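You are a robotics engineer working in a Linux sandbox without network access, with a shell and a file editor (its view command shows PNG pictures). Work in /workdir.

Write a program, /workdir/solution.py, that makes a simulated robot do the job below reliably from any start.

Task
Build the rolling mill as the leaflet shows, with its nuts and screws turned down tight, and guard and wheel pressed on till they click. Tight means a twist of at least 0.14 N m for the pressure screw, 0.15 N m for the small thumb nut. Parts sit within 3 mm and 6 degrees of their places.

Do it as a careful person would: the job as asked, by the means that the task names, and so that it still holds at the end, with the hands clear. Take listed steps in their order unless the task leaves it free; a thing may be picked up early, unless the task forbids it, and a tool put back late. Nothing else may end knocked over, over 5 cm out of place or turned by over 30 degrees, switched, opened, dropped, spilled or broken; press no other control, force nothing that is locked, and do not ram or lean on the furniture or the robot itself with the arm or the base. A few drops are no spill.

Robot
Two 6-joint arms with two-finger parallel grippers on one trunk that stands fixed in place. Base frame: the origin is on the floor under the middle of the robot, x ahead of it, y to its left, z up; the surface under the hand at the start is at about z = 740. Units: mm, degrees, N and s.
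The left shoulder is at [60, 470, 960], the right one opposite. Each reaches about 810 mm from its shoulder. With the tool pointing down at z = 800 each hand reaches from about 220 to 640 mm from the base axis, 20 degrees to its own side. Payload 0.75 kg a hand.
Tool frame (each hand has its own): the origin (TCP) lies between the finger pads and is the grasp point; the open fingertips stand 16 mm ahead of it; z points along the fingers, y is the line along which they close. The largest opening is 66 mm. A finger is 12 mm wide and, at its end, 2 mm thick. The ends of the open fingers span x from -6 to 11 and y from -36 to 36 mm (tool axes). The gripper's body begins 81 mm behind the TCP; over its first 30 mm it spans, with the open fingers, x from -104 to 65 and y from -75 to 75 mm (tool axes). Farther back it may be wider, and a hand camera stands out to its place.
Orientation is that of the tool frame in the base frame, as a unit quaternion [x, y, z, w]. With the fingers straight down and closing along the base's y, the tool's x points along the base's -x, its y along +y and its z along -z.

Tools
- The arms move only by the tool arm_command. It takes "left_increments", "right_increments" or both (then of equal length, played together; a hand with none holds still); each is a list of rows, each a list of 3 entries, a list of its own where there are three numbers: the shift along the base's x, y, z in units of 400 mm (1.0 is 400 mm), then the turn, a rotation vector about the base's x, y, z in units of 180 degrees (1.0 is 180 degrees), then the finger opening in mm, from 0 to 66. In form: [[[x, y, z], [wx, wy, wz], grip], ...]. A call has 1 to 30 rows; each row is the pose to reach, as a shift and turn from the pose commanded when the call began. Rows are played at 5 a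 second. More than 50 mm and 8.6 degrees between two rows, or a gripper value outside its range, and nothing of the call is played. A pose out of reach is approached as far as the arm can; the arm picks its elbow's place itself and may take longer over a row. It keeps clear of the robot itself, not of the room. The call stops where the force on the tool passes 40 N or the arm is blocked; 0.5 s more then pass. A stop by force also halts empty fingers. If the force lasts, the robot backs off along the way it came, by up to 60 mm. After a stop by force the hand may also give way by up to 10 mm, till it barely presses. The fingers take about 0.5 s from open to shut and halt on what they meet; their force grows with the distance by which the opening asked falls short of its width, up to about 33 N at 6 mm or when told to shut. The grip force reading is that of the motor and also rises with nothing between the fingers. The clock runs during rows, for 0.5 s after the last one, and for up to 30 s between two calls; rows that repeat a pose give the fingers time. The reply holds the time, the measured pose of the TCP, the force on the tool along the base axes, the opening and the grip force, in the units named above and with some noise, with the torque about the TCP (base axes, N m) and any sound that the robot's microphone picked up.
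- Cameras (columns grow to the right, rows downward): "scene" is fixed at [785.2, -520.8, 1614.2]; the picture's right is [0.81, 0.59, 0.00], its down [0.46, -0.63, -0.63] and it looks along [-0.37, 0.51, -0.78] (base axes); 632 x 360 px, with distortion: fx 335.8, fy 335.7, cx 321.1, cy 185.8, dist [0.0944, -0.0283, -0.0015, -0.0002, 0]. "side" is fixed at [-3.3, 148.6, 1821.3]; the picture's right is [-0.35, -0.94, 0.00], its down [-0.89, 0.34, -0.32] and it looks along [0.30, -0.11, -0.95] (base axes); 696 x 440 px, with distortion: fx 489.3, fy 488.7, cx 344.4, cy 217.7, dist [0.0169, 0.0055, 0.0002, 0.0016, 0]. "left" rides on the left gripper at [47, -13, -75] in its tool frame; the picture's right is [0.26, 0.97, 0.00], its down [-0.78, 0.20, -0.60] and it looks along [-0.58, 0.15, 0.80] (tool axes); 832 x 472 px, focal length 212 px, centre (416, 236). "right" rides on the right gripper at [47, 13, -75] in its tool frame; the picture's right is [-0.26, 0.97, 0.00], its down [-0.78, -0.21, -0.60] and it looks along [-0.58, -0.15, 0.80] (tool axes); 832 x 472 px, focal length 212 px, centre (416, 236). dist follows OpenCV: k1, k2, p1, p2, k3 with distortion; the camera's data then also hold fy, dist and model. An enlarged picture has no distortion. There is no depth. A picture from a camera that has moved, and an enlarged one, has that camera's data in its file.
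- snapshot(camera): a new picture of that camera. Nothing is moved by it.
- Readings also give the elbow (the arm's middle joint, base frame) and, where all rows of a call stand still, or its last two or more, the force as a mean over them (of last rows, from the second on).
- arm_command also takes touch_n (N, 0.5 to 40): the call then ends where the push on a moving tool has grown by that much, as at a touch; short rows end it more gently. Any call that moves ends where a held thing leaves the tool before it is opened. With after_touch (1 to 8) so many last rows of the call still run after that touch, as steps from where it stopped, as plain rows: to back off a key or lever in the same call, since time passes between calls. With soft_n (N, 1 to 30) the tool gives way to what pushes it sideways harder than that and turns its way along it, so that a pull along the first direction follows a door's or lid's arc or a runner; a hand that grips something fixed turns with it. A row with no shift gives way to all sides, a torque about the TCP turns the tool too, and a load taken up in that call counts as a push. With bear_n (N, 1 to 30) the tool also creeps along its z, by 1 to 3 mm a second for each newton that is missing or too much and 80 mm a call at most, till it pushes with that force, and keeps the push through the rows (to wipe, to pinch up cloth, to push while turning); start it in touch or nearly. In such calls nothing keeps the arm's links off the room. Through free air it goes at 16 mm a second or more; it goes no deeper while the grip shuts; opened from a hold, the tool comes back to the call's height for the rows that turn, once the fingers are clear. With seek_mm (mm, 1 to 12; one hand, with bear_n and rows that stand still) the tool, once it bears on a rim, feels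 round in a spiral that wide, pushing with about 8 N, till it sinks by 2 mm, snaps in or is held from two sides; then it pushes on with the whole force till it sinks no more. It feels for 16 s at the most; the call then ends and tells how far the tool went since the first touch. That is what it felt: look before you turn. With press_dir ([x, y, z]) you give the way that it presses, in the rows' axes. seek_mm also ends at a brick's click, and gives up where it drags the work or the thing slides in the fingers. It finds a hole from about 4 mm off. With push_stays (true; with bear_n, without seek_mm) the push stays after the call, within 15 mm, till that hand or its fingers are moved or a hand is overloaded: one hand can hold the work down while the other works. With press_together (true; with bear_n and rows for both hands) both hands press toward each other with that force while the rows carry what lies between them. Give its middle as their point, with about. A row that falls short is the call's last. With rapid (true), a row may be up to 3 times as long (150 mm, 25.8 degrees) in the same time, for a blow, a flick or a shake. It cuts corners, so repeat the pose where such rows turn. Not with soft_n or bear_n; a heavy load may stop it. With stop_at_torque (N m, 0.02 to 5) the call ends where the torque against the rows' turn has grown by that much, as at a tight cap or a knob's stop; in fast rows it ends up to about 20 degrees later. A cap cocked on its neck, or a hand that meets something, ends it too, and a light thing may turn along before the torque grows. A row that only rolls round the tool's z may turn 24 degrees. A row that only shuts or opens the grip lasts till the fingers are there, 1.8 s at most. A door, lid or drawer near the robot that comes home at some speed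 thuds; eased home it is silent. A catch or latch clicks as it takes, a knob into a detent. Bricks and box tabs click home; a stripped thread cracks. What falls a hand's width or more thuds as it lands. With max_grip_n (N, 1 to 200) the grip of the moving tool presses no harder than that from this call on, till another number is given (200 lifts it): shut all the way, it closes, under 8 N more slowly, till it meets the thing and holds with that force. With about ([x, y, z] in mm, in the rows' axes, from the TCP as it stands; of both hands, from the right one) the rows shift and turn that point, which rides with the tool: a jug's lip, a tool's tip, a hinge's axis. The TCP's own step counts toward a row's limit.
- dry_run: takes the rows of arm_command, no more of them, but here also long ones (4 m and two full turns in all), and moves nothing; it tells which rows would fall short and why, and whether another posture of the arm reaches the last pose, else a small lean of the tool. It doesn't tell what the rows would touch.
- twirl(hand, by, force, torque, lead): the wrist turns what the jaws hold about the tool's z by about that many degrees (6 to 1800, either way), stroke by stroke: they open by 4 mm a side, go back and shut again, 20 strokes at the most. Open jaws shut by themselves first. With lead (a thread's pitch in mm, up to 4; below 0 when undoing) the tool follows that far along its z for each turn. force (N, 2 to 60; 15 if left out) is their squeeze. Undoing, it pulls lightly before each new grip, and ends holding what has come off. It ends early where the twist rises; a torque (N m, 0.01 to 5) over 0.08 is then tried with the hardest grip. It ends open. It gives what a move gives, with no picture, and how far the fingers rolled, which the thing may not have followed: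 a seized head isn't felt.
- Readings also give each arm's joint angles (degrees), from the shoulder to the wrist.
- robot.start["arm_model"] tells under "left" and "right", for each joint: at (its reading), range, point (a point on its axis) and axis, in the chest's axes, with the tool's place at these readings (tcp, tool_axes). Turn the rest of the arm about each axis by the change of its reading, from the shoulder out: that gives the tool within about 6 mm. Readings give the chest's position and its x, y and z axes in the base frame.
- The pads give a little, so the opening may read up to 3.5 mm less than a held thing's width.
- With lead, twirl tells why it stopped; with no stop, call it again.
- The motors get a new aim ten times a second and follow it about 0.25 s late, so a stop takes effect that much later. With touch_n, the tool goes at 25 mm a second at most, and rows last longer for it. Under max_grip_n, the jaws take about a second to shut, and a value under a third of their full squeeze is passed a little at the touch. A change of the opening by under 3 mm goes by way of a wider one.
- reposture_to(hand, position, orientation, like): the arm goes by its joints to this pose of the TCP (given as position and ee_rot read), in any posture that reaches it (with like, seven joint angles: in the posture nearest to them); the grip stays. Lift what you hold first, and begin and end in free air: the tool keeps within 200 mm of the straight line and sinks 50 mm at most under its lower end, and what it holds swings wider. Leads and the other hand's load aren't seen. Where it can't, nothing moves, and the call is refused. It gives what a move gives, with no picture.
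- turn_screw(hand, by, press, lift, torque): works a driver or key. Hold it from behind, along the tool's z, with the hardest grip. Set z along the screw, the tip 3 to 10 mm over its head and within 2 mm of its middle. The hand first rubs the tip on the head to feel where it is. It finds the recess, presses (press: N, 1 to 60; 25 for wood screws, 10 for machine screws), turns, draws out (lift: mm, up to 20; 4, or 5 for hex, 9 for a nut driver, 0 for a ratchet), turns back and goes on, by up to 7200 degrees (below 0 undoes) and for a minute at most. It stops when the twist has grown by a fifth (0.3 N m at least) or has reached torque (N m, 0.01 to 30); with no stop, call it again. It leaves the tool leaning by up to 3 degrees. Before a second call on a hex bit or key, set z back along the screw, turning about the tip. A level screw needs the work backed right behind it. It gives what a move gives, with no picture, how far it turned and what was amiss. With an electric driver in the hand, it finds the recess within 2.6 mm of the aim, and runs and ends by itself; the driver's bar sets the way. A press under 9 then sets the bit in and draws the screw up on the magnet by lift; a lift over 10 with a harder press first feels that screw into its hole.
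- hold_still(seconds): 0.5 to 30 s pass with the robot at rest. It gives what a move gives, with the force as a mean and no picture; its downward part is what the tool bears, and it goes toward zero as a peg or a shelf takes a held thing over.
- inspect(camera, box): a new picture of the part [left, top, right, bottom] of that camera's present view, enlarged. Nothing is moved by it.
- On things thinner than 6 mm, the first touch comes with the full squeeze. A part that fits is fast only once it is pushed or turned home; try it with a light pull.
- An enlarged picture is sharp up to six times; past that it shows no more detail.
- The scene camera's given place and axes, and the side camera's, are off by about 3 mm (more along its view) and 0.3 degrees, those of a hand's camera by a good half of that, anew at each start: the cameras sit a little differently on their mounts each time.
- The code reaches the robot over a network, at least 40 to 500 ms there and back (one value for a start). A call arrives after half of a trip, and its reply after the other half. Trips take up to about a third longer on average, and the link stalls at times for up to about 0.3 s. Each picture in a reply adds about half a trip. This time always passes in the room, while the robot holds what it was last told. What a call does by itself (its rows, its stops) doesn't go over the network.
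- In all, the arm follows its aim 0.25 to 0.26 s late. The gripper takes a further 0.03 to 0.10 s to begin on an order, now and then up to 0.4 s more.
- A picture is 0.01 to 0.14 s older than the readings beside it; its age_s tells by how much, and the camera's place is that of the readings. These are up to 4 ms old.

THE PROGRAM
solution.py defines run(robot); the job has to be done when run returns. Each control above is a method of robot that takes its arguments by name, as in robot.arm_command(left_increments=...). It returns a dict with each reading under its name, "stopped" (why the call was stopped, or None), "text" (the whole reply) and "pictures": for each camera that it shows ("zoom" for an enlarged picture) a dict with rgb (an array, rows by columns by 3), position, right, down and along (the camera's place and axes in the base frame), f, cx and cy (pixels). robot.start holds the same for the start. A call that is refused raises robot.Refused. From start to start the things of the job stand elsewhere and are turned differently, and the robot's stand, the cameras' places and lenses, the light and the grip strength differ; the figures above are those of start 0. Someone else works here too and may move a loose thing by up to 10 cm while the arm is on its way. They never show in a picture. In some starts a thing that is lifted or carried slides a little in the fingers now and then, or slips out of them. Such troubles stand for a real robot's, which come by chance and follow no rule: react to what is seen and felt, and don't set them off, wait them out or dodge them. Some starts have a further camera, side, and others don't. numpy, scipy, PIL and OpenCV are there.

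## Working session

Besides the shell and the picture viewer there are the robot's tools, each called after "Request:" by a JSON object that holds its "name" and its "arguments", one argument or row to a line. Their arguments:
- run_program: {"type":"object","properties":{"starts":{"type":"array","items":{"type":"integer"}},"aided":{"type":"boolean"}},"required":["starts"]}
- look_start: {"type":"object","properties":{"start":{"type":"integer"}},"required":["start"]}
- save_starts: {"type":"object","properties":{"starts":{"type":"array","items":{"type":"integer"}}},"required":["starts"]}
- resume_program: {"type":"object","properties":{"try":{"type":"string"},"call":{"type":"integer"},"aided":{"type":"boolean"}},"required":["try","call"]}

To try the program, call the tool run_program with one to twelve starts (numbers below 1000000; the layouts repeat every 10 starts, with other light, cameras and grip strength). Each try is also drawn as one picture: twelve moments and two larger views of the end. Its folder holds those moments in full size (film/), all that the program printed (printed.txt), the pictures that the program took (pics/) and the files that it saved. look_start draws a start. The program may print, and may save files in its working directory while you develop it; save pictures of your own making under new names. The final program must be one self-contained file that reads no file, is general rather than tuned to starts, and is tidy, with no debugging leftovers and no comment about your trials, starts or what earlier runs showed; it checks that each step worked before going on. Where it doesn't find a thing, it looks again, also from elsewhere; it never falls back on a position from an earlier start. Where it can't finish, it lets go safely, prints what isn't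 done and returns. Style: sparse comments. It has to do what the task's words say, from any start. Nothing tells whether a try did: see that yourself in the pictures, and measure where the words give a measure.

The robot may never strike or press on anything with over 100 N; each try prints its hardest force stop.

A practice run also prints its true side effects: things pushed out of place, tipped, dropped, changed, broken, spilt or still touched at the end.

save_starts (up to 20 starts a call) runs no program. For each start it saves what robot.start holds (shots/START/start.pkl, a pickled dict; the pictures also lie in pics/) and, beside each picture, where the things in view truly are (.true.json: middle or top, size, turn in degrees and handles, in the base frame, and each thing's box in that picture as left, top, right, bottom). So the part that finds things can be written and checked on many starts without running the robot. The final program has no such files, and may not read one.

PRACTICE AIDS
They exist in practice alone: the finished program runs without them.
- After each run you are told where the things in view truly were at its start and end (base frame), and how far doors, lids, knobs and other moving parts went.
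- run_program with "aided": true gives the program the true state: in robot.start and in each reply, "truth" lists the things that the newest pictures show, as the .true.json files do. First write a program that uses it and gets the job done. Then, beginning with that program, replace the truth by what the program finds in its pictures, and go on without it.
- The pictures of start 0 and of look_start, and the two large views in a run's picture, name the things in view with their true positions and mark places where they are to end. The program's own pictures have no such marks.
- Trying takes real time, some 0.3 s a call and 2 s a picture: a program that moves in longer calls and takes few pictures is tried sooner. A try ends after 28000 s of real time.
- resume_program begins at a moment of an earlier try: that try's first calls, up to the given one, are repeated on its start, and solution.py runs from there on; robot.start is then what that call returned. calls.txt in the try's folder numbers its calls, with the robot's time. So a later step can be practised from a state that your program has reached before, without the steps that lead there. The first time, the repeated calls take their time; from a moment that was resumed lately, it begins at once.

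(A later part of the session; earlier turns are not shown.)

Request:
{"name": "run_program", "arguments": {
  "starts": [62,63,67,69]
}}

```text
start 62: the program ran to its end; ended at 2685 s after 1436 calls; force stops 0; side effects: none; picture: runs/043_start62/film.png
truly, at the start (base frame, mm): mill frame middle [526.0, 96.0, 810.0], turned -95.0 degrees; long roller middle [509.0, 310.0, 773.0], turned 0.0 degrees; short roller middle [572.0, 324.0, 773.0], turned 0.0 degrees; half bearing middle [665.0, 345.0, 748.0], turned 151.0 degrees; double bearing middle [465.0, 456.0, 752.0], turned 78.0 degrees; half bearing middle [443.0, 380.0, 757.0], turned -90.0 degrees; feed table middle [497.0, -150.0, 782.0], turned 15.0 degrees; cheek yoke middle [470.0, -67.0, 749.0], turned -89.0 degrees; half bearing middle [394.0, 121.0, 748.0], turned 62.0 degrees; double bearing middle [352.0, 286.0, 765.0], turned -163.0 degrees; half bearing middle [371.0, 380.0, 757.0], turned -90.0 degrees; feed table middle [327.0, -386.0, 773.0], turned -94.0 degrees; cheek yoke middle [434.0, -367.0, 749.0], turned 104.0 degrees; pressure screw middle [560.0, -48.0, 770.0], turned -111.0 degrees; small thumb nut middle [339.0, 159.0, 747.0], turned 166.0 degrees; small thumb nut middle [664.0, -184.0, 747.0], turned -125.0 degrees
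truly, at the end (base frame, mm): mill frame middle [361.0, 36.0, 810.0], turned -87.0 degrees; long roller middle [361.0, 18.0, 799.0], turned 3.0 degrees; short roller middle [361.0, 30.0, 832.0], turned 3.0 degrees; half bearing middle [359.0, 69.0, 792.0], turned 93.0 degrees; double bearing middle [359.0, 70.0, 816.0], turned -87.0 degrees; half bearing middle [364.0, -22.0, 841.0], turned 93.0 degrees; feed table middle [419.0, 27.0, 789.0], turned 93.0 degrees; cheek yoke middle [358.0, 69.0, 863.0], turned 92.0 degrees; half bearing middle [363.0, -22.0, 792.0], turned -87.0 degrees; double bearing middle [364.0, -22.0, 816.0], turned 93.0 degrees; half bearing middle [359.0, 69.0, 841.0], turned 92.0 degrees; feed table middle [401.0, -415.0, 755.0], turned -127.0 degrees; cheek yoke middle [363.0, -22.0, 863.0], turned 92.0 degrees; pressure screw middle [358.0, 69.0, 880.0], turned -109.0 degrees; small thumb nut middle [393.0, 71.0, 875.0], turned 161.0 degrees; small thumb nut middle [325.0, 67.0, 875.0], turned -139.0 degrees
FAILED 9 the right arm met something on its way
END 19 1

start 63: the program ran to its end; ended at 2611 s after 1395 calls; force stops 13, the hardest at 40 N; side effects: none; picture: runs/043_start63/film.png
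truly, at the start (base frame, mm): mill frame middle [592.0, -21.0, 810.0], turned 90.0 degrees; long roller middle [559.0, 260.0, 773.0], turned 0.0 degrees; short roller middle [622.0, 274.0, 773.0], turned 0.0 degrees; half bearing middle [445.0, 124.0, 748.0], turned -179.0 degrees; double bearing middle [651.0, 162.0, 765.0], turned -168.0 degrees; half bearing middle [493.0, 330.0, 757.0], turned -90.0 degrees; feed table middle [412.0, -12.0, 773.0], turned 62.0 degrees; cheek yoke middle [632.0, -444.0, 749.0], turned 70.0 degrees; half bearing middle [396.0, 246.0, 757.0], turned 87.0 degrees; double bearing middle [348.0, 138.0, 756.0], turned 22.0 degrees; half bearing middle [421.0, 330.0, 757.0], turned -90.0 degrees; feed table middle [547.0, -246.0, 782.0], turned -21.0 degrees; cheek yoke middle [458.0, -383.0, 762.0], turned -24.0 degrees; pressure screw middle [397.0, 75.0, 770.0], turned 87.0 degrees; small thumb nut middle [389.0, -83.0, 747.0], turned -175.0 degrees; small thumb nut middle [465.0, -130.0, 749.0], turned -153.0 degrees
truly, at the end (base frame, mm): mill frame middle [378.0, -19.0, 809.0], turned 92.0 degrees; long roller middle [378.0, -2.0, 798.0], turned -178.0 degrees; short roller middle [378.0, -15.0, 831.0], turned 2.0 degrees; half bearing middle [379.0, -53.0, 791.0], turned -88.0 degrees; double bearing middle [379.0, -53.0, 815.0], turned -88.0 degrees; half bearing middle [378.0, -53.0, 840.0], turned 92.0 degrees; feed table middle [320.0, -9.0, 787.0], turned 92.0 degrees; cheek yoke middle [377.0, -52.0, 862.0], turned 91.0 degrees; half bearing middle [377.0, 38.0, 791.0], turned 92.0 degrees; double bearing middle [376.0, 38.0, 815.0], turned 92.0 degrees; half bearing middle [376.0, 38.0, 840.0], turned 92.0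 degrees; feed table middle [436.0, -6.0, 789.0], turned -89.0 degrees; cheek yoke middle [376.0, 38.0, 862.0], turned 92.0 degrees; pressure screw middle [376.0, 38.0, 879.0], turned 88.0 degrees; small thumb nut middle [341.0, 37.0, 874.0], turned -168.0 degrees; small thumb nut middle [412.0, -52.0, 875.0], turned 19.0 degrees
END 20 0

start 67: the program ran to its end; ended at 2153 s after 1373 calls; force stops 0; side effects: none; picture: runs/043_start67/film.png
truly, at the start (base frame, mm): mill frame middle [444.0, 111.0, 810.0], turned -93.0 degrees; long roller middle [459.0, 360.0, 773.0], turned 0.0 degrees; short roller middle [522.0, 374.0, 773.0], turned 0.0 degrees; half bearing middle [617.0, 447.0, 748.0], turned -79.0 degrees; double bearing middle [569.0, 240.0, 762.0], turned 22.0 degrees; half bearing middle [393.0, 430.0, 757.0], turned -90.0 degrees; feed table middle [323.0, -141.0, 782.0], turned -133.0 degrees; cheek yoke middle [442.0, -367.0, 749.0], turned -147.0 degrees; half bearing middle [314.0, 382.0, 757.0], turned 128.0 degrees; double bearing middle [395.0, 229.0, 761.0], turned -158.0 degrees; half bearing middle [321.0, 430.0, 757.0], turned -90.0 degrees; feed table middle [281.0, 72.0, 773.0], turned -161.0 degrees; cheek yoke middle [433.0, -135.0, 758.0], turned -160.0 degrees; pressure screw middle [456.0, -52.0, 779.0], turned 55.0 degrees; small thumb nut middle [298.0, -320.0, 747.0], turned 90.0 degrees; small thumb nut middle [487.0, -170.0, 756.0], turned -82.0 degrees
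truly, at the end (base frame, mm): mill frame middle [400.0, 131.0, 810.0], turned -84.0 degrees; long roller middle [403.0, 113.0, 799.0], turned 6.0 degrees; short roller middle [402.0, 125.0, 832.0], turned 6.0 degrees; half bearing middle [407.0, 74.0, 792.0], turned -84.0 degrees; double bearing middle [407.0, 74.0, 816.0], turned 96.0 degrees; half bearing middle [397.0, 165.0, 841.0], turned -84.0 degrees; feed table middle [344.0, 114.0, 789.0], turned -84.0 degrees; cheek yoke middle [407.0, 74.0, 863.0], turned 96.0 degrees; half bearing middle [397.0, 165.0, 792.0], turned 96.0 degrees; double bearing middle [397.0, 165.0, 816.0], turned 96.0 degrees; half bearing middle [406.0, 74.0, 841.0], turned 96.0 degrees; feed table middle [460.0, 125.0, 789.0], turned 96.0 degrees; cheek yoke middle [398.0, 164.0, 863.0], turned -84.0 degrees; pressure screw middle [407.0, 74.0, 880.0], turned 29.0 degrees; small thumb nut middle [363.0, 161.0, 875.0], turned -14.0 degrees; small thumb nut middle [373.0, 70.0, 875.0], turned -24.0 degrees
END 20 0

start 69: the program ran to its end; ended at 3042 s after 1638 calls; force stops 0; side effects: none; picture: runs/043_start69/film.png
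truly, at the start (base frame, mm): mill frame middle [554.0, 105.0, 810.0], turned 138.0 degrees; long roller middle [559.0, 360.0, 773.0], turned 0.0 degrees; short roller middle [622.0, 374.0, 773.0], turned 0.0 degrees; half bearing middle [388.0, 155.0, 748.0], turned -132.0 degrees; double bearing middle [395.0, 484.0, 762.0], turned 179.0 degrees; half bearing middle [493.0, 430.0, 757.0], turned -90.0 degrees; feed table middle [369.0, -84.0, 773.0], turned -178.0 degrees; cheek yoke middle [675.0, -327.0, 749.0], turned -74.0 degrees; half bearing middle [365.0, 279.0, 748.0], turned 146.0 degrees; double bearing middle [633.0, 507.0, 752.0], turned -91.0 degrees; half bearing middle [421.0, 430.0, 757.0], turned -90.0 degrees; feed table middle [738.0, -173.0, 773.0], turned 139.0 degrees; cheek yoke middle [480.0, -316.0, 755.0], turned 167.0 degrees; pressure screw middle [591.0, -61.0, 779.0], turned 165.0 degrees; small thumb nut middle [401.0, -355.0, 747.0], turned 176.0 degrees; small thumb nut middle [528.0, -371.0, 747.0], turned -25.0 degrees
truly, at the end (base frame, mm): mill frame middle [436.0, 123.0, 810.0], turned 130.0 degrees; long roller middle [424.0, 137.0, 799.0], turned 40.0 degrees; short roller middle [433.0, 127.0, 832.0], turned 40.0 degrees; half bearing middle [399.0, 167.0, 792.0], turned -50.0 degrees; double bearing middle [399.0, 167.0, 816.0], turned -50.0 degrees; half bearing middle [458.0, 97.0, 792.0], turned -50.0 degrees; feed table middle [385.0, 95.0, 789.0], turned -50.0 degrees; cheek yoke middle [458.0, 98.0, 863.0], turned -50.0 degrees; half bearing middle [458.0, 98.0, 841.0], turned 130.0 degrees; double bearing middle [458.0, 97.0, 816.0], turned -50.0 degrees; half bearing middle [399.0, 167.0, 841.0], turned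 -50.0 degrees; feed table middle [473.0, 170.0, 789.0], turned -50.0 degrees; cheek yoke middle [399.0, 168.0, 863.0], turned 130.0 degrees; pressure screw middle [399.0, 168.0, 880.0], turned -159.0 degrees; small thumb nut middle [425.0, 189.0, 875.0], turned -174.0 degrees; small thumb nut middle [373.0, 145.0, 875.0], turned 116.0 degrees
END 20 0
```

```bash
cd /workdir; for s in 62 63 67 69; do echo "== $s"; tools/T 43 $s | cut -c1-160; done
```

```text
== 62
138:haul 77.20 stay [358.77] (([44.11]), ([363., 22.]), -85, ['guard', 'half bearing'], [[[0.8, 0.0, -0.6], [-45.5, -31.0, 78.0]],
208:haul 34.05 stay [48.05] None
<256:0@430> <297:1@492> <345:2@558> <385:3@619> <442:4@719> <483:5@774> <519:6@829> <559:7@892> 564:lost feed table [ 326.81 -386.02 777.57]
565:TROUBLE the feed table is not where it was
<675:8@1040> 780:STOP right 1250.40 row 13 : the arm was blocked [ 3.9 -1.8 -3. ]
781:TROUBLE the right arm met something on its way
784:STOP right 1257.40 row 4 : the arm was blocked [ 2.2 -0.4 -4.9]
785:TROUBLE the right arm met something on its way
788:STOP right 1264.50 row 5 : the arm was blocked [ 2.8 -1.8 -5.6]
789:TROUBLE the right arm met something on its way
792:STOP right 1281.80 row 4 : the arm was blocked [ 0.2 0.5 -4.6]
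793:TROUBLE the right arm met something on its way
796:STOP right 1298.90 row 5 : the arm was blocked [-1.9 1.4 -5.7]
797:TROUBLE the right arm met something on its way
800:STOP right 1316.10 row 4 : the arm was blocked [-0.8 0.7 -4.5]
801:TROUBLE the right arm met something on its way
804:STOP right 1333.60 row 4 : the arm was blocked [-4.3 2.8 -5. ]
805:TROUBLE the right arm met something on its way
808:STOP right 1349.00 row 5 : the arm was blocked [-0.4 2.2 -4.3]
809:TROUBLE the right arm met something on its way
810:FAILED 9 feed table the right arm met something on its way
883:SOUND 1474.30 heard: snap
<885:10@1481> <921:11@1526> <986:12@1618> <1049:13@1814> <1098:14@1966> <1160:15@2137> <1207:16@2297> <1269:17@2462> <1319:18@2617> 1350:SOUND 2672.20 heard: sn
<1353:19@2680> 
== 63
248:haul 171.86 stay [635.78] (([135.99]), ([385., 22.]), 72, ['feed table', 'pressure screw', 'nut'], [[[-0.8, 0.0, -0.6], [45.5,
329:STOP left 621.50 row 3 : the force on the tool passed its limit at 40 N (the readings are from after the stop) [-25.6 13.5 2.4
330:STOP right 621.50 row 3 : the force on the tool passed its limit at 40 N (the readings are from after the stop) [-16.8 -16.8 -
332:STOP left 623.00 row 3 : the force on the tool passed its limit at 40 N (the readings are from after the stop) [-29.3 18.5 3.8
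333:STOP right 623.00 row 3 : the force on the tool passed its limit at 40 N (the readings are from after the stop) [-19. -17.1 1.
335:STOP left 624.60 row 3 : the force on the tool passed its limit at 40 N (the readings are from after the stop) [-25. 13.7 2.7]
336:STOP right 624.60 row 3 : the force on the tool passed its limit at 40 N (the readings are from after the stop) [-11.4 -9.8 0.
338:STOP left 626.00 row 3 : the force on the tool passed its limit at 40 N (the readings are from after the stop) [-25.2 13.6 3.2
339:STOP right 626.00 row 3 : the force on the tool passed its limit at 40 N (the readings are from after the stop) [-13.1 -12.3 1
341:STOP left 627.50 row 3 : the force on the tool passed its limit at 40 N (the readings are from after the stop) [-19.3 10. 2.3]
342:STOP right 627.50 row 3 : the force on the tool passed its limit at 40 N (the readings are from after the stop) [-8.8 -9.3 -0.
344:STOP left 629.00 row 3 : the force on the tool passed its limit at 40 N (the readings are from after the stop) [-24.6 14.8 3.2
345:STOP right 629.00 row 3 : the force on the tool passed its limit at 40 N (the readings are from after the stop) [-18.4 -18.8 2
347:STOP left 630.60 row 4 : the force on the tool passed its limit at 40 N (the readings are from after the stop) [-26.6 16.8 4.4
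348:STOP right 630.60 row 4 : the force on the tool passed its limit at 40 N (the readings are from after the stop) [-13.9 -13.8 2
350:STOP left 632.20 row 4 : the force on the tool passed its limit at 40 N (the readings are from after the stop) [-21.4 13. 2.7]
351:STOP right 632.20 row 4 : the force on the tool passed its limit at 40 N (the readings are from after the stop) [-14.4 -15.4 1
353:STOP left 633.80 row 4 : the force on the tool passed its limit at 40 N (the readings are from after the stop) [-20.3 11.6 2.1
354:STOP right 633.80 row 4 : the force on the tool passed its limit at 40 N (the readings are from after the stop) [-9.2 -9.1 1.9
356:STOP left 635.30 row 4 : the force on the tool passed its limit at 40 N (the readings are from after the stop) [-17.9 10.4 1.3
357:STOP right 635.30 row 4 : the force on the tool passed its limit at 40 N (the readings are from after the stop) [-11.4 -10.6 2
359:STOP left 637.20 row 5 : the force on the tool passed its limit at 40 N (the readings are from after the stop) [-20.7 12.4 4.4
360:STOP right 637.20 row 5 : the force on the tool passed its limit at 40 N (the readings are from after the stop) [-14.2 -16.8 2
367:haul 107.42 stay [144.39] (([95.73]), ([385., -11.]), 99, [], [[[0.0, -0.6, -0.8], [45.5, 31.0, 62.0]], [[0.8, 0.0, -0.6], [-4
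387:STOP right 703.80 row 2 : the force on the tool passed its limit at 40 N (the readings are from after the stop) [-2.7 -2.3 1.9
388:STOP left 703.80 row 2 : the force on the tool passed its limit at 40 N (the readings are from after the stop) [ 1.1 -6.4 -0.9
391:STOP right 706.50 row 2 : the force on the tool passed its limit at 40 N (the readings are from after the stop) [-4.1 -3.3 2.4
392:STOP left 706.50 row 2 : the force on the tool passed its limit at 40 N (the readings are from after the stop) [ 2.3 -7.6 0.8]
397:haul 130.50 stay [153.5] None
<439:0@779> <479:1@834> <545:2@931> <576:3@981> <613:4@1035> <655:5@1098> <710:6@1170> <747:7@1235> <784:8@1288> <827:9@1352> 869:SOUND 1416.40 heard: snap
<871:10@1423> <912:11@1470> <946:12@1523> <1002:13@1686> <1057:14@1854> <1111:15@2013> <1174:16@2193> <1228:17@2358> <1288:18@2534> 1321:SOUND 2597.40 heard: sn
<1324:19@2603> 
== 67
147:haul 61.34 stay [137.12] (([45.66]), ([407., 121.]), -84, ['double bearing'], [[[0.8, 0.0, -0.6], [-45.5, -31.0, 62.0]], [[-0.
188:haul 31.61 stay [45.61] None
<225:0@310> <269:1@359> <318:2@415> <356:3@458> <387:4@498> <424:5@540> <461:6@593> <493:7@635> <531:8@683> <567:9@724> 635:SOUND 825.10 heard: snap
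<638:10@832> 749:TROUBLE the yoke does not go in
<805:11@1040> 821:lost yoke [ 438.49 -163.45 759.45]
822:TROUBLE the yoke is not where it was
841:lost yoke [ 439.27 -164.64 756.65]
842:TROUBLE the yoke is not where it was
<927:12@1191> <1036:13@1395> <1087:14@1543> <1138:15@1679> <1199:16@1839> <1244:17@1965> <1296:18@2097> 1323:SOUND 2141.50 heard: snap
<1326:19@2147> 
== 69
110:haul 114.11 stay [593.19] (([46.96]), ([429., 132.]), 129, ['guard', 'half bearing'], [[[-0.8, 0.0, -0.6], [45.5, -31.0, 62.0]
176:haul 33.07 stay [47.07] None
<217:0@389> <303:1@560> <395:2@686> <438:3@743> <523:4@874> <580:5@951> 592:TROUBLE there is no grasp for the half bearing
<631:6@1019> <690:7@1112> <727:8@1165> 746:lost feed table [438.69 -64.37 780.13]
<877:9@1485> 918:SOUND 1550.40 heard: snap
<921:10@1558> <964:11@1618> <1009:12@1677> 1011:lost nut [ 527.85 -372.54 746.26]
1012:TROUBLE the nut is not where it was
<1072:13@1871> <1147:14@2087> <1209:15@2266> <1284:16@2466> <1337:17@2628> <1393:18@2797> 1537:SOUND 3028.20 heard: snap
<1540:19@3034> 
```

```bash
cd /workdir && G='zzz' W=220 tools/P 43 62 676 812; cat src/30_arm.py
```

```text
 spot grey [273.36 27.92 750.] None
 spot dark [273.39 28.69 750.] None
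 spot grey [273.34 -41.92 750.] None
 spot grey [413.72 -444.09 750.] ('feed table', (0.4157690534323823), ([404.03, -418.64, 759.47]))
 spot dark [273.34 -41.92 750.] None
 spot grey [276.05 -245.15 750.] None
 spot brass [768.23 26.8 750.] None
 spot grey [732.68 -60.96 750.] None
 spot grey [277.59 241.38 750.] None
 spot dark [277.59 241.38 750.] None
 spot brass [778.78 -64.01 750.] None
 spot grey [318.95 820.76 750.] None
 spot grey [271.25 179.54 750.] None
 spot dark [318.95 820.76 750.] None
 spot dark [271.25 179.54 750.] None
 spot grey [268.2 -270.9 750.] None
 spot grey [412.14 -427.94 750.] None
 spot grey [319.5 -676.59 750.] None
 spot grey [363.12 -434.75 750.] None
 spot grey [542.64 -675.68 750.] None
 spot dark [268.2 -270.9 750.] None
 spot dark [420.33 -455.13 750.] None
 spot brass [367.36 -507.82 750.] None
 spot brass [717.62 622.11 750.] None
 spot brass [637.62 627.81 750.] None
 spot grey [402.14 -425.69 750.] None
 spot grey [397.95 -676.98 750.] None
 spot grey [373.16 -441.21 750.] None
 spot grey [726.48 -674.72 750.] None
 spot dark [415.74 -675.54 750.] None
 spot dark [410.38 -460.5 750.] None
 spot brass [369.43 -506.99 750.] None
 spot copper [565.25 -167.17 750.] None
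 spot grey [535.84 819.53 750.] None
 spot grey [739.79 171.66 750.] None
 spot grey [754.04 253.31 750.] None
 spot dark [528.46 820.55 750.] None
 spot brass [683.26 651.41 750.] None
 spot grey [562.4 -676.06 750.] None
 spot grey [723.14 -128.28 750.] None
 spot grey [269.46 90.45 750.] None
 spot dark [269.46 90.45 750.] None
 spot grey [268.12 -261.42 750.] None
 spot grey [412.8 -431.46 750.] ('feed table', (0.48526369584062273), ([403.13, -415.94, 760.1]))
 spot grey [277.25 -198.8 750.] None
 spot dark [276.39 -172.37 750.] None
 spot grey [747.08 22.99 750.] None
 spot brass [803.7 6.21 750.] None
 hunt feed table [[291.4562683375944, 56.067850289864495, 918.0], [251.4562683375944, -107.9321497101355, 794.0], [311.4562683375944, -107.9321497101355, 918.0]] [(0.31, 0.27), (0.31, 0.29), (0.31, 0.28), (0.3, 0.26), (0
rummage feed table 0.30 [0.34 0.77 0.49] [[-0.34 0.22 0.91 -61.93] [0.39 0.92 -0.08 -65.65] [-0.85 0.33 -0.4 175.75]]
 [o097] [o098] [o099] [o100] [o101]route feed table 24.14 right [469.77 -498. 745.96] 1222.20
STOP right 1250.40 stopped in row 13 (right hand): the arm was blocked; the commanded pose is now the measured one [3.9 -1.8 -3.]
TROUBLE the right arm met something on its way
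 settle [-1.18 -2.1 0.26 3.95 -1.75 11.21] [-1.09 -2.03 0.16 4.14 -1.63 11.5] 1253.90
route feed table 27.14 right [469.77 -498. 745.96] 1253.90
STOP right 1257.40 stopped in row 4 (right hand): the arm was blocked; the commanded pose is now the measured one [2.2 -0.4 -4.9]
TROUBLE the right arm met something on its way
 settle [-0.95 -2.27 0.09 4.18 -1.59 14.8] [-1.04 -2.34 0.21 3.36 -1.41 14.12] 1260.90
route feed table 30.14 right [469.77 -498. 745.96] 1260.90
STOP right 1264.50 stopped in row 5 (right hand): the arm was blocked; the commanded pose is now the measured one [2.8 -1.8 -5.6]
TROUBLE the right arm met something on its way
 settle [-1.44 -2.59 0.08 3.75 -1.64 17.12] [-1.33 -2.89 0.17 3.75 -1.63 17.11] 1268.00
route feed table 33.14 right [433.77 -498. 745.96] 1268.00
STOP right 1281.80 stopped in row 4 (right hand): the arm was blocked; the commanded pose is now the measured one [0.2 0.5 -4.6]
TROUBLE the right arm met something on its way
 settle [-1.3 -2.27 -0.03 2.62 -1.1 15.31] [-1.38 -2.02 -0.01 1.79 -1.42 14.14] 1285.30
route feed table 36.14 right [433.77 -498. 745.96] 1285.30
STOP right 1298.90 stopped in row 5 (right hand): the arm was blocked; the commanded pose is now the measured one [-1.9 1.4 -5.7]
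TROUBLE the right arm met something on its way
 settle [-1.22 -2.61 -0.11 4.12 -1.06 15.57] [-1.19 -2.35 -0.08 2.58 -0.78 14.9] 1302.40
route feed table 39.14 right [433.77 -498. 745.96] 1302.40
STOP right 1316.10 stopped in row 4 (right hand): the arm was blocked; the commanded pose is now the measured one [-0.8 0.7 -4.5]
TROUBLE the right arm met something on its way
 settle [-1.18 -2.3 -0.2 2.59 -0.83 15.65] [-1.19 -2.16 0.03 1.04 -0.47 13.99] 1319.60
route feed table 42.14 right [433.77 -498. 745.96] 1319.60
STOP right 1333.60 stopped in row 4 (right hand): the arm was blocked; the commanded pose is now the measured one [-4.3 2.8 -5.]
TROUBLE the right arm met something on its way
 settle [-1.26 -2.54 -0.17 1.15 -0.55 16.48] [-1.1 -2.48 -0.01 0.31 -0.05 15.79] 1336.50
route feed table 45.14 right [433.77 -498. 745.96] 1336.50
STOP right 1349.00 stopped in row 5 (right hand): the arm was blocked; the commanded pose is now the measured one [-0.4 2.2 -4.3]
TROUBLE the right arm met something on its way
FAILED 9 feed table the right arm met something on its way
SAVED failed9 clock 1349.00 call 722
 settle [-1.31 -2.33 -0.15 1.25 -1.45 15.64] [-1.16 -2.17 0.07 0.1 -0.86 14.46] 1352.30

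# ---------------------------------------------------------------- arms

UPPER, FORE, HAND = np.hypot(60, 300), 300.0, 200.0
CRANK = np.degrees(np.arctan2(60, 300))
LOWEST = np.array([-100, -60, 18, -160, 8, -173])
HIGHEST = np.array([110, 69.5, 160, 160, 125, 173])
OPEN, SPIN = 66, 165
# The robot's own platform lies behind this x and under this z; these points of a hand must keep out of it,
# and within SIDEWAYS of the middle.
PLATFORM, SIDEWAYS = (205, 843), 670
HULL = np.concatenate([grid((-7, 11), 36, (16, 16), 99), grid(37, 57, (-50, -50), 120),
                       grid((-102, 38), 13, (-97, -97), 70), grid(20, 63, (-80, -80), 130),
                       grid(28, 28, (-200, -140), 99)])


def stiction(q):
    """How far a soft joint's command must lie ahead of it before it moves."""
    return np.array([0.13, 0.85 + 0.47 * np.sin(np.radians(q[1] + CRANK)), 0.44, 0.12, 0.23, 0.17])


def sag(q):
    return np.array([0, 0.9 + 0.9 * np.sin(np.radians(q[1] + CRANK)), 0.35, 0, 0, 0])


def lead(q, slack):
    return slack * stiction(q) - sag(q)


def send(moves, rest=0, **options):
    """Plays the commands of one arm or of both together; False if they are cut short."""
    robot, count = next(iter(moves)).robot, max(map(len, moves.values())) + rest
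    for chunk in np.array_split(np.arange(count), -(-count // 21)):
        rows = {arm.name + '_increments': arm.rows(np.take(aims, chunk, 0, mode='clip')) for arm, aims in moves.items()}
        try:
            reply = robot.arm_command(**rows, **options)
        except robot.Refused:
            for arm in moves:
                arm.halted()
            raise
        for arm in moves:
            arm.read(reply)
            trace(arm, 'play', len(chunk))  # DEV
            arm.adrift |= 'out of reach' in reply['text']
            if reply['stopped']:
                arm.halted()
        if reply['stopped'] or 'out of reach' in reply['text']:
            return False
    return True


class Arm:
    """Joint vectors are as read; poses are true ones, with the joints' offsets taken in."""

    def __init__(self, robot, name, sounds):
        self.robot, self.name, self.sounds = robot, name, sounds
        self.sign = 1 if name == 'right' else -1
        self.shoulder = np.array([60, -470 * self.sign, 960.0])
        self.errors, self.adrift = np.zeros(12), False
        self.read(robot.start)
        self.given_mount = inv(self.fk(self.q)) @ camera_pose(robot.start['pictures'][name])
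        self.grip, self.table_hue = OPEN, None
        self.bound_for, self.mishaps = self.pose, []
        self.slack, self.trim = np.zeros(6), np.zeros(6)
        self.want, self.aim = self.q, self.q - (0, 0.45, 0.18, 0, 0.07, 0)

    def fk(self, q):
        q = np.moveaxis(np.asarray(q), -1, 0)
        s = self.sign
        return (shift(self.shoulder) @ turn(Z, s * q[0]) @ turn(Y, q[1]) @ shift(60, 0, 300)
                @ turn(Y, q[2]) @ shift(0, 0, FORE) @ turn(Z, s * q[3]) @ turn(Y, q[4])
                @ turn(Z, s * q[5]) @ shift(0, 0, HAND))

    def wrist(self, T):
        return T[..., :3, 3] - HAND * T[..., :3, 2] - self.shoulder

    def ik(self, T):
        x, y, z = np.moveaxis(self.wrist(T), -1, 0)
        d = np.sqrt(x * x + y * y + z * z)
        bearing, lean = np.degrees([np.arctan2(y, x), np.arctan2(np.hypot(x, y), z)])
        upper, fore = (lean + s * np.degrees(np.arccos(np.clip((a * a + d * d - b * b) / (2 * a * d), -1, 1)))
                       for s, a, b in ((-1, UPPER, FORE), (1, FORE, UPPER)))
        M = turn(Y, -fore) @ turn(Z, -bearing) @ T
        roll, bend, spin = np.degrees([np.arctan2(M[..., 1, 2], M[..., 0, 2]),
                                       np.arccos(np.clip(M[..., 2, 2], -1, 1)),
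                                       np.arctan2(M[..., 2, 1], -M[..., 2, 0])])
        s = self.sign
        return np.stack([s * bearing, upper - CRANK, fore - upper + CRANK, s * roll, bend, s * spin], -1)

    def joints(self, T, like=0):
        """Of angles that are whole turns apart, those nearest to like."""
        return (self.ik(T) - self.errors[:6] - like + 180) % 360 - 180 + like

    def strain(self, T, reserve=4, heavy=False):
        """What a pose costs: rising toward a stretched arm, infinite without that reserve in each joint.

        Far out, the shoulder cannot lift a heavy load. Poses like those of recent mishaps cost more.
        """
        stretch = np.maximum(norm(self.wrist(T), axis=-1) - 555, 0)
        overload = heavy * np.maximum(norm(self.wrist(T)[..., :2], axis=-1) - 490, 0)
        near = stretch < 44 - 1.5 * reserve
        cost, T = np.full(near.shape, np.inf), T[near]
        q, (x, y, z) = self.joints(T), T[:, :3, 3].T
        awkward = (np.maximum(35 - q[:, 4], 0) / 15) ** 2 + (q[:, 3] / 90) ** 2 + (q[:, 5] / 150) ** 4
        able = ((q > LOWEST + reserve) & (q < HIGHEST - reserve)).all(1)
        tight = able & ((x < 420) & (z < 920) | (abs(y) > 420))
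        hull = apply(self.fk(q[tight]), HULL)
        inward = SIDEWAYS - abs(hull[..., 1]).max(1, initial=0)
        clear = (hull[..., ::2] - PLATFORM).max(2).min(1, initial=np.inf)
        able[tight] = (clear > 5 + 1.5 * reserve) & (inward > 0)
        awkward[tight] += (np.maximum(70 - inward, 0) / 30) ** 2 + (np.maximum(30 - clear, 0) / 12) ** 2
        for mishap in self.mishaps:
            awkward += (1 + 2 * alike(T, mishap)) * (norm((T - mishap)[:, :2, 3], axis=1) < 50)
        cost[near] = np.where(able, awkward, np.inf)
        return cost + (stretch / 22) ** 2 + (overload / 15) ** 2

    def true_poses(self, q, errors=None):
        """The tool's pose and the camera's."""
        errors = self.errors if errors is None else errors
        tool = self.fk(q + errors[:6])
        return tool, tool @ nudged(self.given_mount, errors[6:])

    @property
    def pose(self):
        return self.fk(self.q + self.errors[:6])

    @property
    def camera(self):
        return self.true_poses(self.q)[1]

    @property
    def goal(self):
        return self.fk(self.want + self.errors[:6])

    def read(self, reply):
        T = shift(reply[self.name + '_position'])
        T[:3, :3] = Rotation.from_quat(reply[self.name + '_ee_rot']).as_matrix()
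        self.q, self.gap = self.ik(T), reply[self.name + '_finger_gap']
        self.force, self.torque = np.array([reply[self.name + '_ft_force'], reply[self.name + '_torque']])
        self.reply = self.hear(reply)

    def hear(self, reply):
        """A catch snaps or clicks as it takes, and pops as it lets go."""
        self.sounds += re.findall(r'\b(snap|click|pop)', ' '.join(re.findall('heard:.*', reply['text'])))
        [log('SOUND', reply.get('clock'), line[:200]) for line in re.findall('heard:.*', reply['text'])]  # DEV
        return reply

    @property
    def clicked(self):
        return self.sounds[-1:] in (['snap'], ['click'])

    def holds(self, width):
        return -5 < self.gap - width < 2.5

    def aims(self, path, degrees=8.2):
        """The commands for some joint vectors: each joint is led by its stiction the way that it moves."""
        aims = [self.aim]
        for q in path:
            self.slack = np.clip(self.slack + (q - self.want) / 0.12, -1, 1)
            self.want = np.array(q)
            aim = np.clip(self.want + self.trim + lead(q, self.slack), LOWEST, HIGHEST)
            step = step_between(self.fk(aims[-1]), self.fk(aim))
            count = int(max(norm(step[:3]) / degrees, norm(step[3:]) / 47)) + 1
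            aims += list(np.linspace(aims[-1], aim, count + 1)[1:])
        return aims[1:]

    def rows(self, aims):
        steps = step_between(self.fk(self.aim), self.fk(aims))
        self.aim = aims[-1]
        return [[(s[3:] / 400).tolist(), (s[:3] / 180).tolist(), float(self.grip)] for s in steps]

    def halted(self):
        """After a stop, the robot's command is the pose that it reads."""
        self.aim, self.want, self.trim, self.adrift = self.q, self.q, np.zeros(6), True
        self.slack = np.clip(sag(self.q) / stiction(self.q), -1, 1)

    def play(self, path, rest=0, **options):
        return send({self: self.aims(path)}, rest, **options)

    def settle(self):
        """In free air: after a move was cut short, or with the arm well off its goal, its command is set anew."""
        miss = step_between(self.goal, self.pose)
        if self.adrift or norm(miss[:3]) > 3 or norm(miss[3:]) > 12 or abs(self.q - self.want).max() > 1.2:
            self.adrift = False
            self.aim = np.clip(self.want + lead(self.want, self.slack), LOWEST, HIGHEST)
            T = self.fk(self.aim)
            try:
                self.read(self.robot.reposture_to(
                    hand=self.name, position=T[:3, 3].tolist(), like=list(self.reply[self.name + '_joint angles']),
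                    orientation=Rotation.from_matrix(T[:3, :3]).as_quat().tolist()))
            except self.robot.Refused as refusal:
                raise Trouble(f'the {self.name} arm cannot go there: {refusal}') from None
            log('  settle', miss, step_between(self.goal, self.pose), self.reply['clock'])  # DEV

    def slopes(self, pivot):
        """How the pose, about a point of the tool, changes with each joint."""
        return step_between(self.pose, self.fk(self.q + self.errors[:6] + np.eye(6) * 0.1), pivot).T * 10

    def straight(self, q, T, pace=20.0):
        """Joint vectors that go on from q, in a straight line, to T."""
        start = self.fk(q + self.errors[:6])
        step = step_between(start, T)
        return self.joints(blend(start, T, int(max(norm(step[:3]) / 6, norm(step[3:]) / pace)) + 1), q)

    def line(self, T, pace=20.0, rest=0, **options):
        return self.play(self.straight(self.want, T, pace), rest, **options)

    def sweep(self, start, end):
        """Joint vectors from one to another, setting off and arriving softly."""
        path = np.linspace(start, end, 41)
        steps = step_between(self.fk(path[:-1]), self.fk(path[1:]))
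        rows = np.maximum(norm(steps[:, :3], axis=1) / 7.2, norm(steps[:, 3:], axis=1) / 38)
        rows = np.r_[0, np.cumsum(rows)]
        speeds = np.minimum(0.35 + 0.35 * np.arange(int(rows[-1]) + 3), 1)
        at = np.cumsum(np.minimum(speeds, speeds[::-1]))
        return np.transpose([np.interp(at / at[-1] * rows[-1], rows, q) for q in path.T])

    def raised(self, T, z):
        """T lifted to z, and drawn toward the shoulder as far as the reach demands."""
        T = shift(0, 0, max(z - T[2, 3], 0)) @ T
        wrist = self.wrist(T)
        room = np.sqrt(max(max(585, min(norm(wrist), 590)) ** 2 - wrist[2] ** 2, 0))
        return shift(*unit(wrist[:2]) * min(room - norm(wrist[:2]), 0), 0) @ T

    def steer(self, way, pivot):
        """Trims, in free air, for what the soft joints fall short by; sideways with the light wrist."""
        slopes, across = self.slopes(pivot)[3:], np.eye(3) - np.outer(way, way)
        short = self.want - self.q
        self.slack[:3] = np.where(abs(short) > 0.5, np.sign(short), self.slack)[:3]
        change = short * (0.35, 0.35, 0.35, 0, 0, 0.7)
        sideways = across @ slopes[:, 3:5]
        wanted = sideways.T @ slopes @ (short - change) + short[3:5]
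        change[3:5] = 0.7 * np.linalg.solve(sideways.T @ sideways + np.eye(2), wanted)
        self.trim = self.trim + change

    def creep(self, T, way, pivot=PAD, stride=5.0, within=1.2):
        """Goes to T in short strides, steering before each; False where it is held up."""
        poses = blend(self.goal, T, int(norm(step_between(self.goal, T)[3:]) / stride) + 1)
        for k, pose in enumerate(poses, 1):
            for _ in range(5):
                self.steer(way, pivot)
                if not self.play([self.joints(pose, self.want)], rest=1):
                    return False
                miss = step_between(self.pose, self.goal, pivot)[3:]
                log('    creep', step_between(self.goal, self.pose, pivot), self.force)  # DEV
                if miss @ way < 4 if k < len(poses) else miss @ way < 2.5 and norm(np.cross(miss, way)) < within:
                    break
            if miss @ way > 4:
                return False
        return True

    def home_in(self, pivot):
        """In free air: brings a tool that has drifted back onto its goal."""
        for attempt in range(4):
            miss = step_between(self.pose, self.goal, pivot)[3:]
            if norm(miss[:2]) < 2 and abs(miss[2]) < 2:
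                break
            log('    home', miss)  # DEV
            short = (self.want - self.q)[:3]
            self.slack[:3] = np.sign(short) * (abs(short) > 0.12)
            if attempt:
                self.steer(Z, pivot)
            self.play([self.want], rest=1)

    def aside(self, offsets, pivot):
        """The bends of the wrist that shift a point of the tool by those offsets, as far as they can."""
        bends = np.zeros((len(offsets), 6))
        slopes = self.slopes(pivot)[3:, 3:5]
        bends[:, 3:5] = offsets @ slopes @ np.linalg.inv(slopes.T @ slopes + 0.3 * np.eye(2))
        return bends

    def wiggle(self, way, pivot):
        """Centres a point of the tool on its line, circles it across way, wider and wider, and comes back."""
        miss = step_between(self.pose, self.goal, pivot)[3:]
        self.trim = self.trim + self.aside([0.7 * (miss - way * (miss @ way))], pivot)[0]
        across = unit(np.cross(way, self.goal[:3, 1] + self.goal[:3, 0] / 2))
        offsets = apply(turn(way, np.arange(15) * 60), across) * np.r_[np.linspace(1, 3, 14), 0][:, None]
        self.play(self.want + self.aside(offsets, pivot), rest=1)

    def press(self, way, reach):
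        """Bears on, harder step by step, till something clicks or the jaws are forced apart."""
        gap = self.gap
        for _ in range(0, reach, 2):
            if self.clicked or self.gap > gap + 1 or not self.line(shift(2 * way) @ self.goal, 2.1, rest=1):
                break
            log('    press', step_between(self.goal, self.pose), self.force, self.gap)  # DEV
        return self.clicked

    def relax(self, push=(0, 0, 0)):
        """Takes the strain off the joints where they stand, but for a slight push."""
        self.want, self.slack, self.trim = self.q, np.zeros(6), np.zeros(6)
        self.play([self.joints(shift(push) @ self.pose, self.q)], rest=1)

    def roll(self, spin, T, pivot, pace=24.0, **options):
        """Turns the last joint to that angle, clockwise from behind, with the pivot kept where T has it."""
        path = np.tile(self.joints(T), (int(abs(self.sign * spin - self.want[5]) / pace) + 1, 1))
        path[:, 5] = np.linspace(self.want[5], self.sign * spin, len(path) + 1)[1:]
        path += self.aside(apply(T, pivot) - apply(self.fk(path + self.errors[:6]), pivot), (0, 0, pivot[2]))
        self.want, self.slack = np.r_[path[0, :3], self.want[3:]], self.slack * (0, 0, 0, 1, 1, 1)
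        return send({self: self.aims(path, 25.2)}, rapid=True, **options)

    def jaws(self, opening):
        self.grip = float(np.clip(opening, 0, OPEN))
        send({self: [self.aim]})

    def snapshot(self):
        return View(self.hear(self.robot.snapshot(camera=self.name))['pictures'][self.name], self)

    def zoom(self, pixels):
        """An enlarged picture of what the given pixels of the whole view span."""
        low, high = np.clip(pixels.min(0), 0, (832, 472)), np.clip(pixels.max(0), 0, (832, 472))
        size = np.array([832, 472]) * np.clip(((high - low) / (832, 472)).max(), 1 / 6, 0.9)
        corner = np.clip((low + high - size) / 2, 0, (832, 472) - size)
        box = [int(v) for v in (*corner, *(corner + size))]
        return View(self.hear(self.robot.inspect(camera=self.name, box=box))['pictures']['zoom'], self)

    def pixels(self, points):
        local = apply(inv(self.camera), points)
        return np.array([416, 236]) + 212 * local[:, :2] / np.maximum(local[:, 2:], 5)

    def sees(self, points):
        tool, camera = self.true_poses(self.q)
        hidden = finger_shape(round(self.gap)).hides(apply(inv(tool), points), apply(inv(tool), camera[:3, 3]))
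        return ~hidden & (abs(self.pixels(points) - (416, 236)) < (410, 230)).all(1)

    def close_up(self, shape, T, margin=4.0):
        corners = apply(T, shape.corners)
        pixels = self.pixels(corners)
        slack = margin * 212 / norm(corners.mean(0) - self.camera[:3, 3]) + 2
        return self.zoom(np.r_[pixels - slack, pixels + slack])

    def viewpoints(self, point, distance):
        """Tool poses that have the point in the open part of the camera's view."""
        attitudes = (turn(Z, np.arange(0, 360, 20))[:, None, None] @ turn(Y, [1, 12, 24, 36, 48])[:, None]
                     @ DOWN @ turn(Z, np.arange(0, 360, 30))).reshape(-1, 4, 4)
        return shift(point) @ attitudes @ shift(-self.given_mount[:3, 3] - distance * unit((-0.08, 0, 1)))
```

```bash
cd /workdir && G='creep\|righted\|home\|spot' W=200 tools/P 43 62 130 260; G='creep\|righted\|home' W=200 tools/P 43 62 556 580; ls runs/043_start62 runs/043_start62/film; cat tools/tr.py
```

```text
board 0.85 0.79 [0.18 -0.01 0.28 -8.48 -0.99 -0.55] [475.52 -216.99 739.45] 0.28
board 0.92 0.88 [-0.21 -0.28 0.13 0.64 1.22 -2.22] [476.64 309.22 737.78] 0.13
board 0.85 0.79 [0.18 -0.01 0.28 -8.48 -0.99 -0.55] [475.52 -216.99 739.45] 0.28
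missing [] [('long ', [510.0, 308.0, 773.0], 0.55, 999), ('short', [571.0, 321.0, 776.0], 0.58, 999), ('feed ', [498.0, -152.0, 779.0], 0.83, 999), ('feed ', [327.0, -386.0, 778.0], 0.74, 999), ('guar
SAVED surveyed clock 180.90 call 107
 81.85 8.00 3.43 2.68
 79.34 8.00 1.51 7.01
 77.20 8.00 2.84 3.30
haul 77.20 stay [358.77] (([44.11]), ([363., 22.]), -85, ['guard', 'half bearing'], [[[0.8, 0.0, -0.6], [-45.5, -31.0, 78.0]], [[-0.8, 0.0, -0.6], [45.5, -31.0, 78.0]]])
 examine guard 0.69 [0.72 0.95 0.02 1.] [-0.43 -0.19 -5.61 1.83 2.37 -4.42]
 [o001]pick right guard [384.91 -33.92 790.77] cost 1.05 0.68 0.00 tilt 50.14 open 61.00 49.00 askew 0 lead 157.85
 gap 49.00 [-5.8 -14.5 1.]
 held guard 0.89 0.96 [-3.03 1.06 -2.4 -0.32 -0.18 -1.18] 49.20 [43.31 -0.1 43.12]
 [o002]set down guard [-0.01 0.13 0.03 0. -0.09 -0.89] [-5. -1.3 2.8]
 examine guard 0.87 [0.93 0.88 0. 1.] [-0.15 0.27 -0.15 -0.37 -0.48 -1.33]
 [o003] examine half bearing 0.83 [0.84 0.96 0. 1.] [0.17 -0.55 0.13 1.49 -0.48 -3.92]
 [o004]pick left half bearing [396.4 118.75 747.02] cost 0.01 0.81 0.11 tilt 10.36 open 37.00 25 askew 0 lead 86.60
 gap 24.70 [-3.5 3.6 4.3]
 held half bearing 0.89 0.62 [0.21 0.29 -0.18 0.03 -0.28 -0.79] 24.70 [-7. -0.38 20.85]
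 [o005]set down half bearing [-0.01 -0.06 0.1 -0.36 0.35 0.12] [-5.6 3.2 10.6]
 examine half bearing 0.85 [0.85 0.99 0. 1.] [0.21 0.26 -0.11 0.27 -0.45 -0.3]
 [o006] frame 0.83 0.75 [0.11 0.13 0. -0.29 -0.37 0.71]
 [o007] [o008] gap 29.80 [-17.6 9.5 5.8]
 frame 0.85 0.88 [0.15 -0.05 0. -0.38 -0.1 0.15]
 [o009] [o010] gap 29.80 [-6.5 -9.9 7.]
 haul [0. 0. 0.18 10.38 3.46 0.] (([10.39, 4.27, 0.39]), ([17.4, -9. , -13.4]), 29.8) (([7.55, 1.56, 3.03]), ([17.4, 17.3, -13.4]), 29.8)
 haul [0. 0. 0.26 0.51 0.12 0.] (([10.68, 4.06, 0.32]), ([16.7, -10.2, -14.2]), 29.8) (([8.29, 1.53, 3.25]), ([17.6, 16.2, -12.8]), 29.8)
 refind 0.84 0.90 [0.2 -0.11 -1.88 -1.76 0.15 0.62] [361.75 22.27] -87.04
haul 34.05 stay [48.05] None
SAVED hauled clock 352.50 call 195
route half bearing 5.48 left seat 351.30
 examine half bearing 0.81 [0.81 1. 0. 1.] [1.03 -0.6 -0.17 -0.91 -0.48 -0.79]
 [o011] examine double bearing 0.75 [0.94 0.88 0. 0.73] [0.11 0.02 -0.08 0.13 -0.48 3.01]
 [o012] examine half bearing 0.90 [0.91 0.99 0.01 0.93] [0.07 0.14 0.02 -0.6 -0.71 2.34]
 [o013]pick left half bearing [401.01 305.43 755.64] cost 0.01 1.35 4.12 tilt 9.08 open 37.00 25 askew 0 lead 67.22
 gap 24.50 [-1.3 1.3 5.2]
 held half bearing 0.77 0.80 [-0.1 0.41 -0.04 -0.62 -0.24 -1.29] 24.50 [14.77 -0.29 25.43]
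 [o014] frame 0.85 0.55 [-0.03 0.12 -0.12 1.43 -0.13 0.02]
 [o015] [o016] engage half bearing (0, 0) depth 9 early 3.00
 within half bearing in 1.85 short 68.15 < 63.40 aside 1.64 [1.18 -1.23 68.15] [2.1 -6.9 14.1] False
 within half bearing in 10.89 short 59.11 < 63.40 aside 0.85 [-0.24 0.81 59.11] [-4. 7.7 1.8] False
 held half bearing 0.78 0.74 [0.17 -1.26 0.41 0.2 -0.01 -0.19] 24.50 [14.8 -0.33 25.2]
 [o017] within half bearing in 10.67 short 59.33 < 63.40 aside 0.89 [-0.25 0.84 59.33] [-4. 7.7 1.8] False
 within half bearing in 63.57 short 6.43 < 6.00 aside 0.51 [0.1 0.51 6.43] [0.1 -1.7 5.7] False
 within half bearing in 68.13 short 1.87 < 7.50 aside 1.65 [-1.27 1.04 1.87] [-4.5 7.8 1.] False
 frame 0.84 0.36 [-0.15 0.17 -0.22 1.3 -0.48 0.55]
 [o018] [o019] [o020]gauge half bearing [0.85 0.85 0.51 0.33 0.33 0.26 0.27] 0.55 [-0.54 0.22 0. -0.06 0.25 -0.07] ray 30.89
DONE 0 half bearing 430.80
route half bearing 13.83 left seat 430.80
 examine half bearing 0.89 [0.9 0.97 0. 1.] [0.07 0.71 -0.15 4.09 1.11 -5.05]
 [o021] [o080] [o081]gauge half bearing [0.93 0.93 0.27 0.31 0.2 0.16 0.25] 0.55 [0.69 0.29 0.02 -0.07 -0.33 -0.55] ray 42.57
DONE 7 half bearing 892.40
route feed table 19.32 right [306. -78. 740.] 365.90
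 examine feed table 0.09 [0.46 0.97 0.62 0.47] [-3.17 4.85 3.16 -71.77 -11.43 2.35]
 [o082]lost feed table [326.81 -386.02 777.57]
TROUBLE the feed table is not where it was
 spot grey [279.86 -462.56 750.] None
 spot grey [399. -426.82 750.] ('yoke', (0.5227380066153674), ([393.62, -427.66, 744.89]))
 spot grey [411.57 -407.11 750.] None
 spot grey [364.18 -432.9 750.] None
 spot grey [410.99 -463.51 750.] None
 spot grey [639.23 -672.49 750.] None
 spot dark [273.48 -398.64 750.] None
runs/043_start62:
calls.txt
end.pkl
failed9.pkl
film
film.png
hauled.pkl
log.txt
o001.jpg
o002.jpg
o003.jpg
o004.jpg
o005.jpg
o006.jpg
o007.jpg
o008.jpg
o009.jpg
o010.jpg
o011.jpg
o012.jpg
o013.jpg
o014.jpg
o015.jpg
o016.jpg
o017.jpg
o018.jpg
o019.jpg
o020.jpg
o021.jpg
o022.jpg
o023.jpg
o024.jpg
o025.jpg
o026.jpg
o027.jpg
o028.jpg
o029.jpg
o030.jpg
o031.jpg
o032.jpg
o033.jpg
o034.jpg
o035.jpg
o036.jpg
o037.jpg
o038.jpg
o039.jpg
o040.jpg
o041.jpg
o042.jpg
o043.jpg
o044.jpg
o045.jpg
o046.jpg
o047.jpg
o048.jpg
o049.jpg
o050.jpg
o051.jpg
o052.jpg
o053.jpg
o054.jpg
o055.jpg
o056.jpg
o057.jpg
o058.jpg
o059.jpg
o060.jpg
o061.jpg
o062.jpg
o063.jpg
o064.jpg
o065.jpg
o066.jpg
o067.jpg
o068.jpg
o069.jpg
o070.jpg
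o071.jpg
o072.jpg
o073.jpg
o074.jpg
o075.jpg
o076.jpg
o077.jpg
o078.jpg
o079.jpg
o080.jpg
o081.jpg
o082.jpg
o083.jpg
o084.jpg
o085.jpg
o086.jpg
o087.jpg
o088.jpg
o089.jpg
o090.jpg
o091.jpg
o092.jpg
o093.jpg
o094.jpg
o095.jpg
o096.jpg
o097.jpg
o098.jpg
o099.jpg
o100.jpg
o101.jpg
o102.jpg
o103.jpg
o104.jpg
o105.jpg
o106.jpg
o107.jpg
o108.jpg
o109.jpg
o110.jpg
o111.jpg
o112.jpg
o113.jpg
o114.jpg
o115.jpg
o116.jpg
o117.jpg
o118.jpg
o119.jpg
o120.jpg
o121.jpg
o122.jpg
o123.jpg
o124.jpg
o125.jpg
o126.jpg
o127.jpg
o128.jpg
o129.jpg
o130.jpg
o131.jpg
o132.jpg
o133.jpg
o134.jpg
o135.jpg
o136.jpg
o137.jpg
o138.jpg
o139.jpg
o140.jpg
o141.jpg
o142.jpg
o143.jpg
o144.jpg
o145.jpg
o146.jpg
o147.jpg
o148.jpg
o149.jpg
o150.jpg
o151.jpg
o152.jpg
o153.jpg
o154.jpg
o155.jpg
o156.jpg
o157.jpg
o158.jpg
o159.jpg
o160.jpg
o161.jpg
o162.jpg
o163.jpg
o164.jpg
o165.jpg
o166.jpg
o167.jpg
o168.jpg
o169.jpg
o170.jpg
o171.jpg
o172.jpg
o173.jpg
o174.jpg
o175.jpg
o176.jpg
o177.jpg
o178.jpg
o179.jpg
o180.jpg
o181.jpg
o182.jpg
o183.jpg
o184.jpg
pics
printed.txt
solution.py
surveyed.pkl
trace.pkl

runs/043_start62/film:
00_0s.png
01_57s.png
02_115s.png
03_259s.png
04_408s.png
05_627s.png
06_858s.png
07_1062s.png
08_1316s.png
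09_1798s.png
10_2214s.png
11_2685s.png
import sys,pickle,glob,numpy as np
np.set_printoptions(linewidth=200,suppress=True,precision=2)
d=glob.glob(f'/workdir/runs/{int(sys.argv[1].split(":")[0]):03d}_start{sys.argv[1].split(":")[1] if ":" in sys.argv[1] else "*"}')[0]
for name,t,n,q,aim,want,slack,F,gap in pickle.load(open(d+'/trace.pkl','rb')):
    if float(sys.argv[2])<=t<=float(sys.argv[3]): print(name[0],t,n,'q',q,'q-aim',q-aim,F,gap)
```

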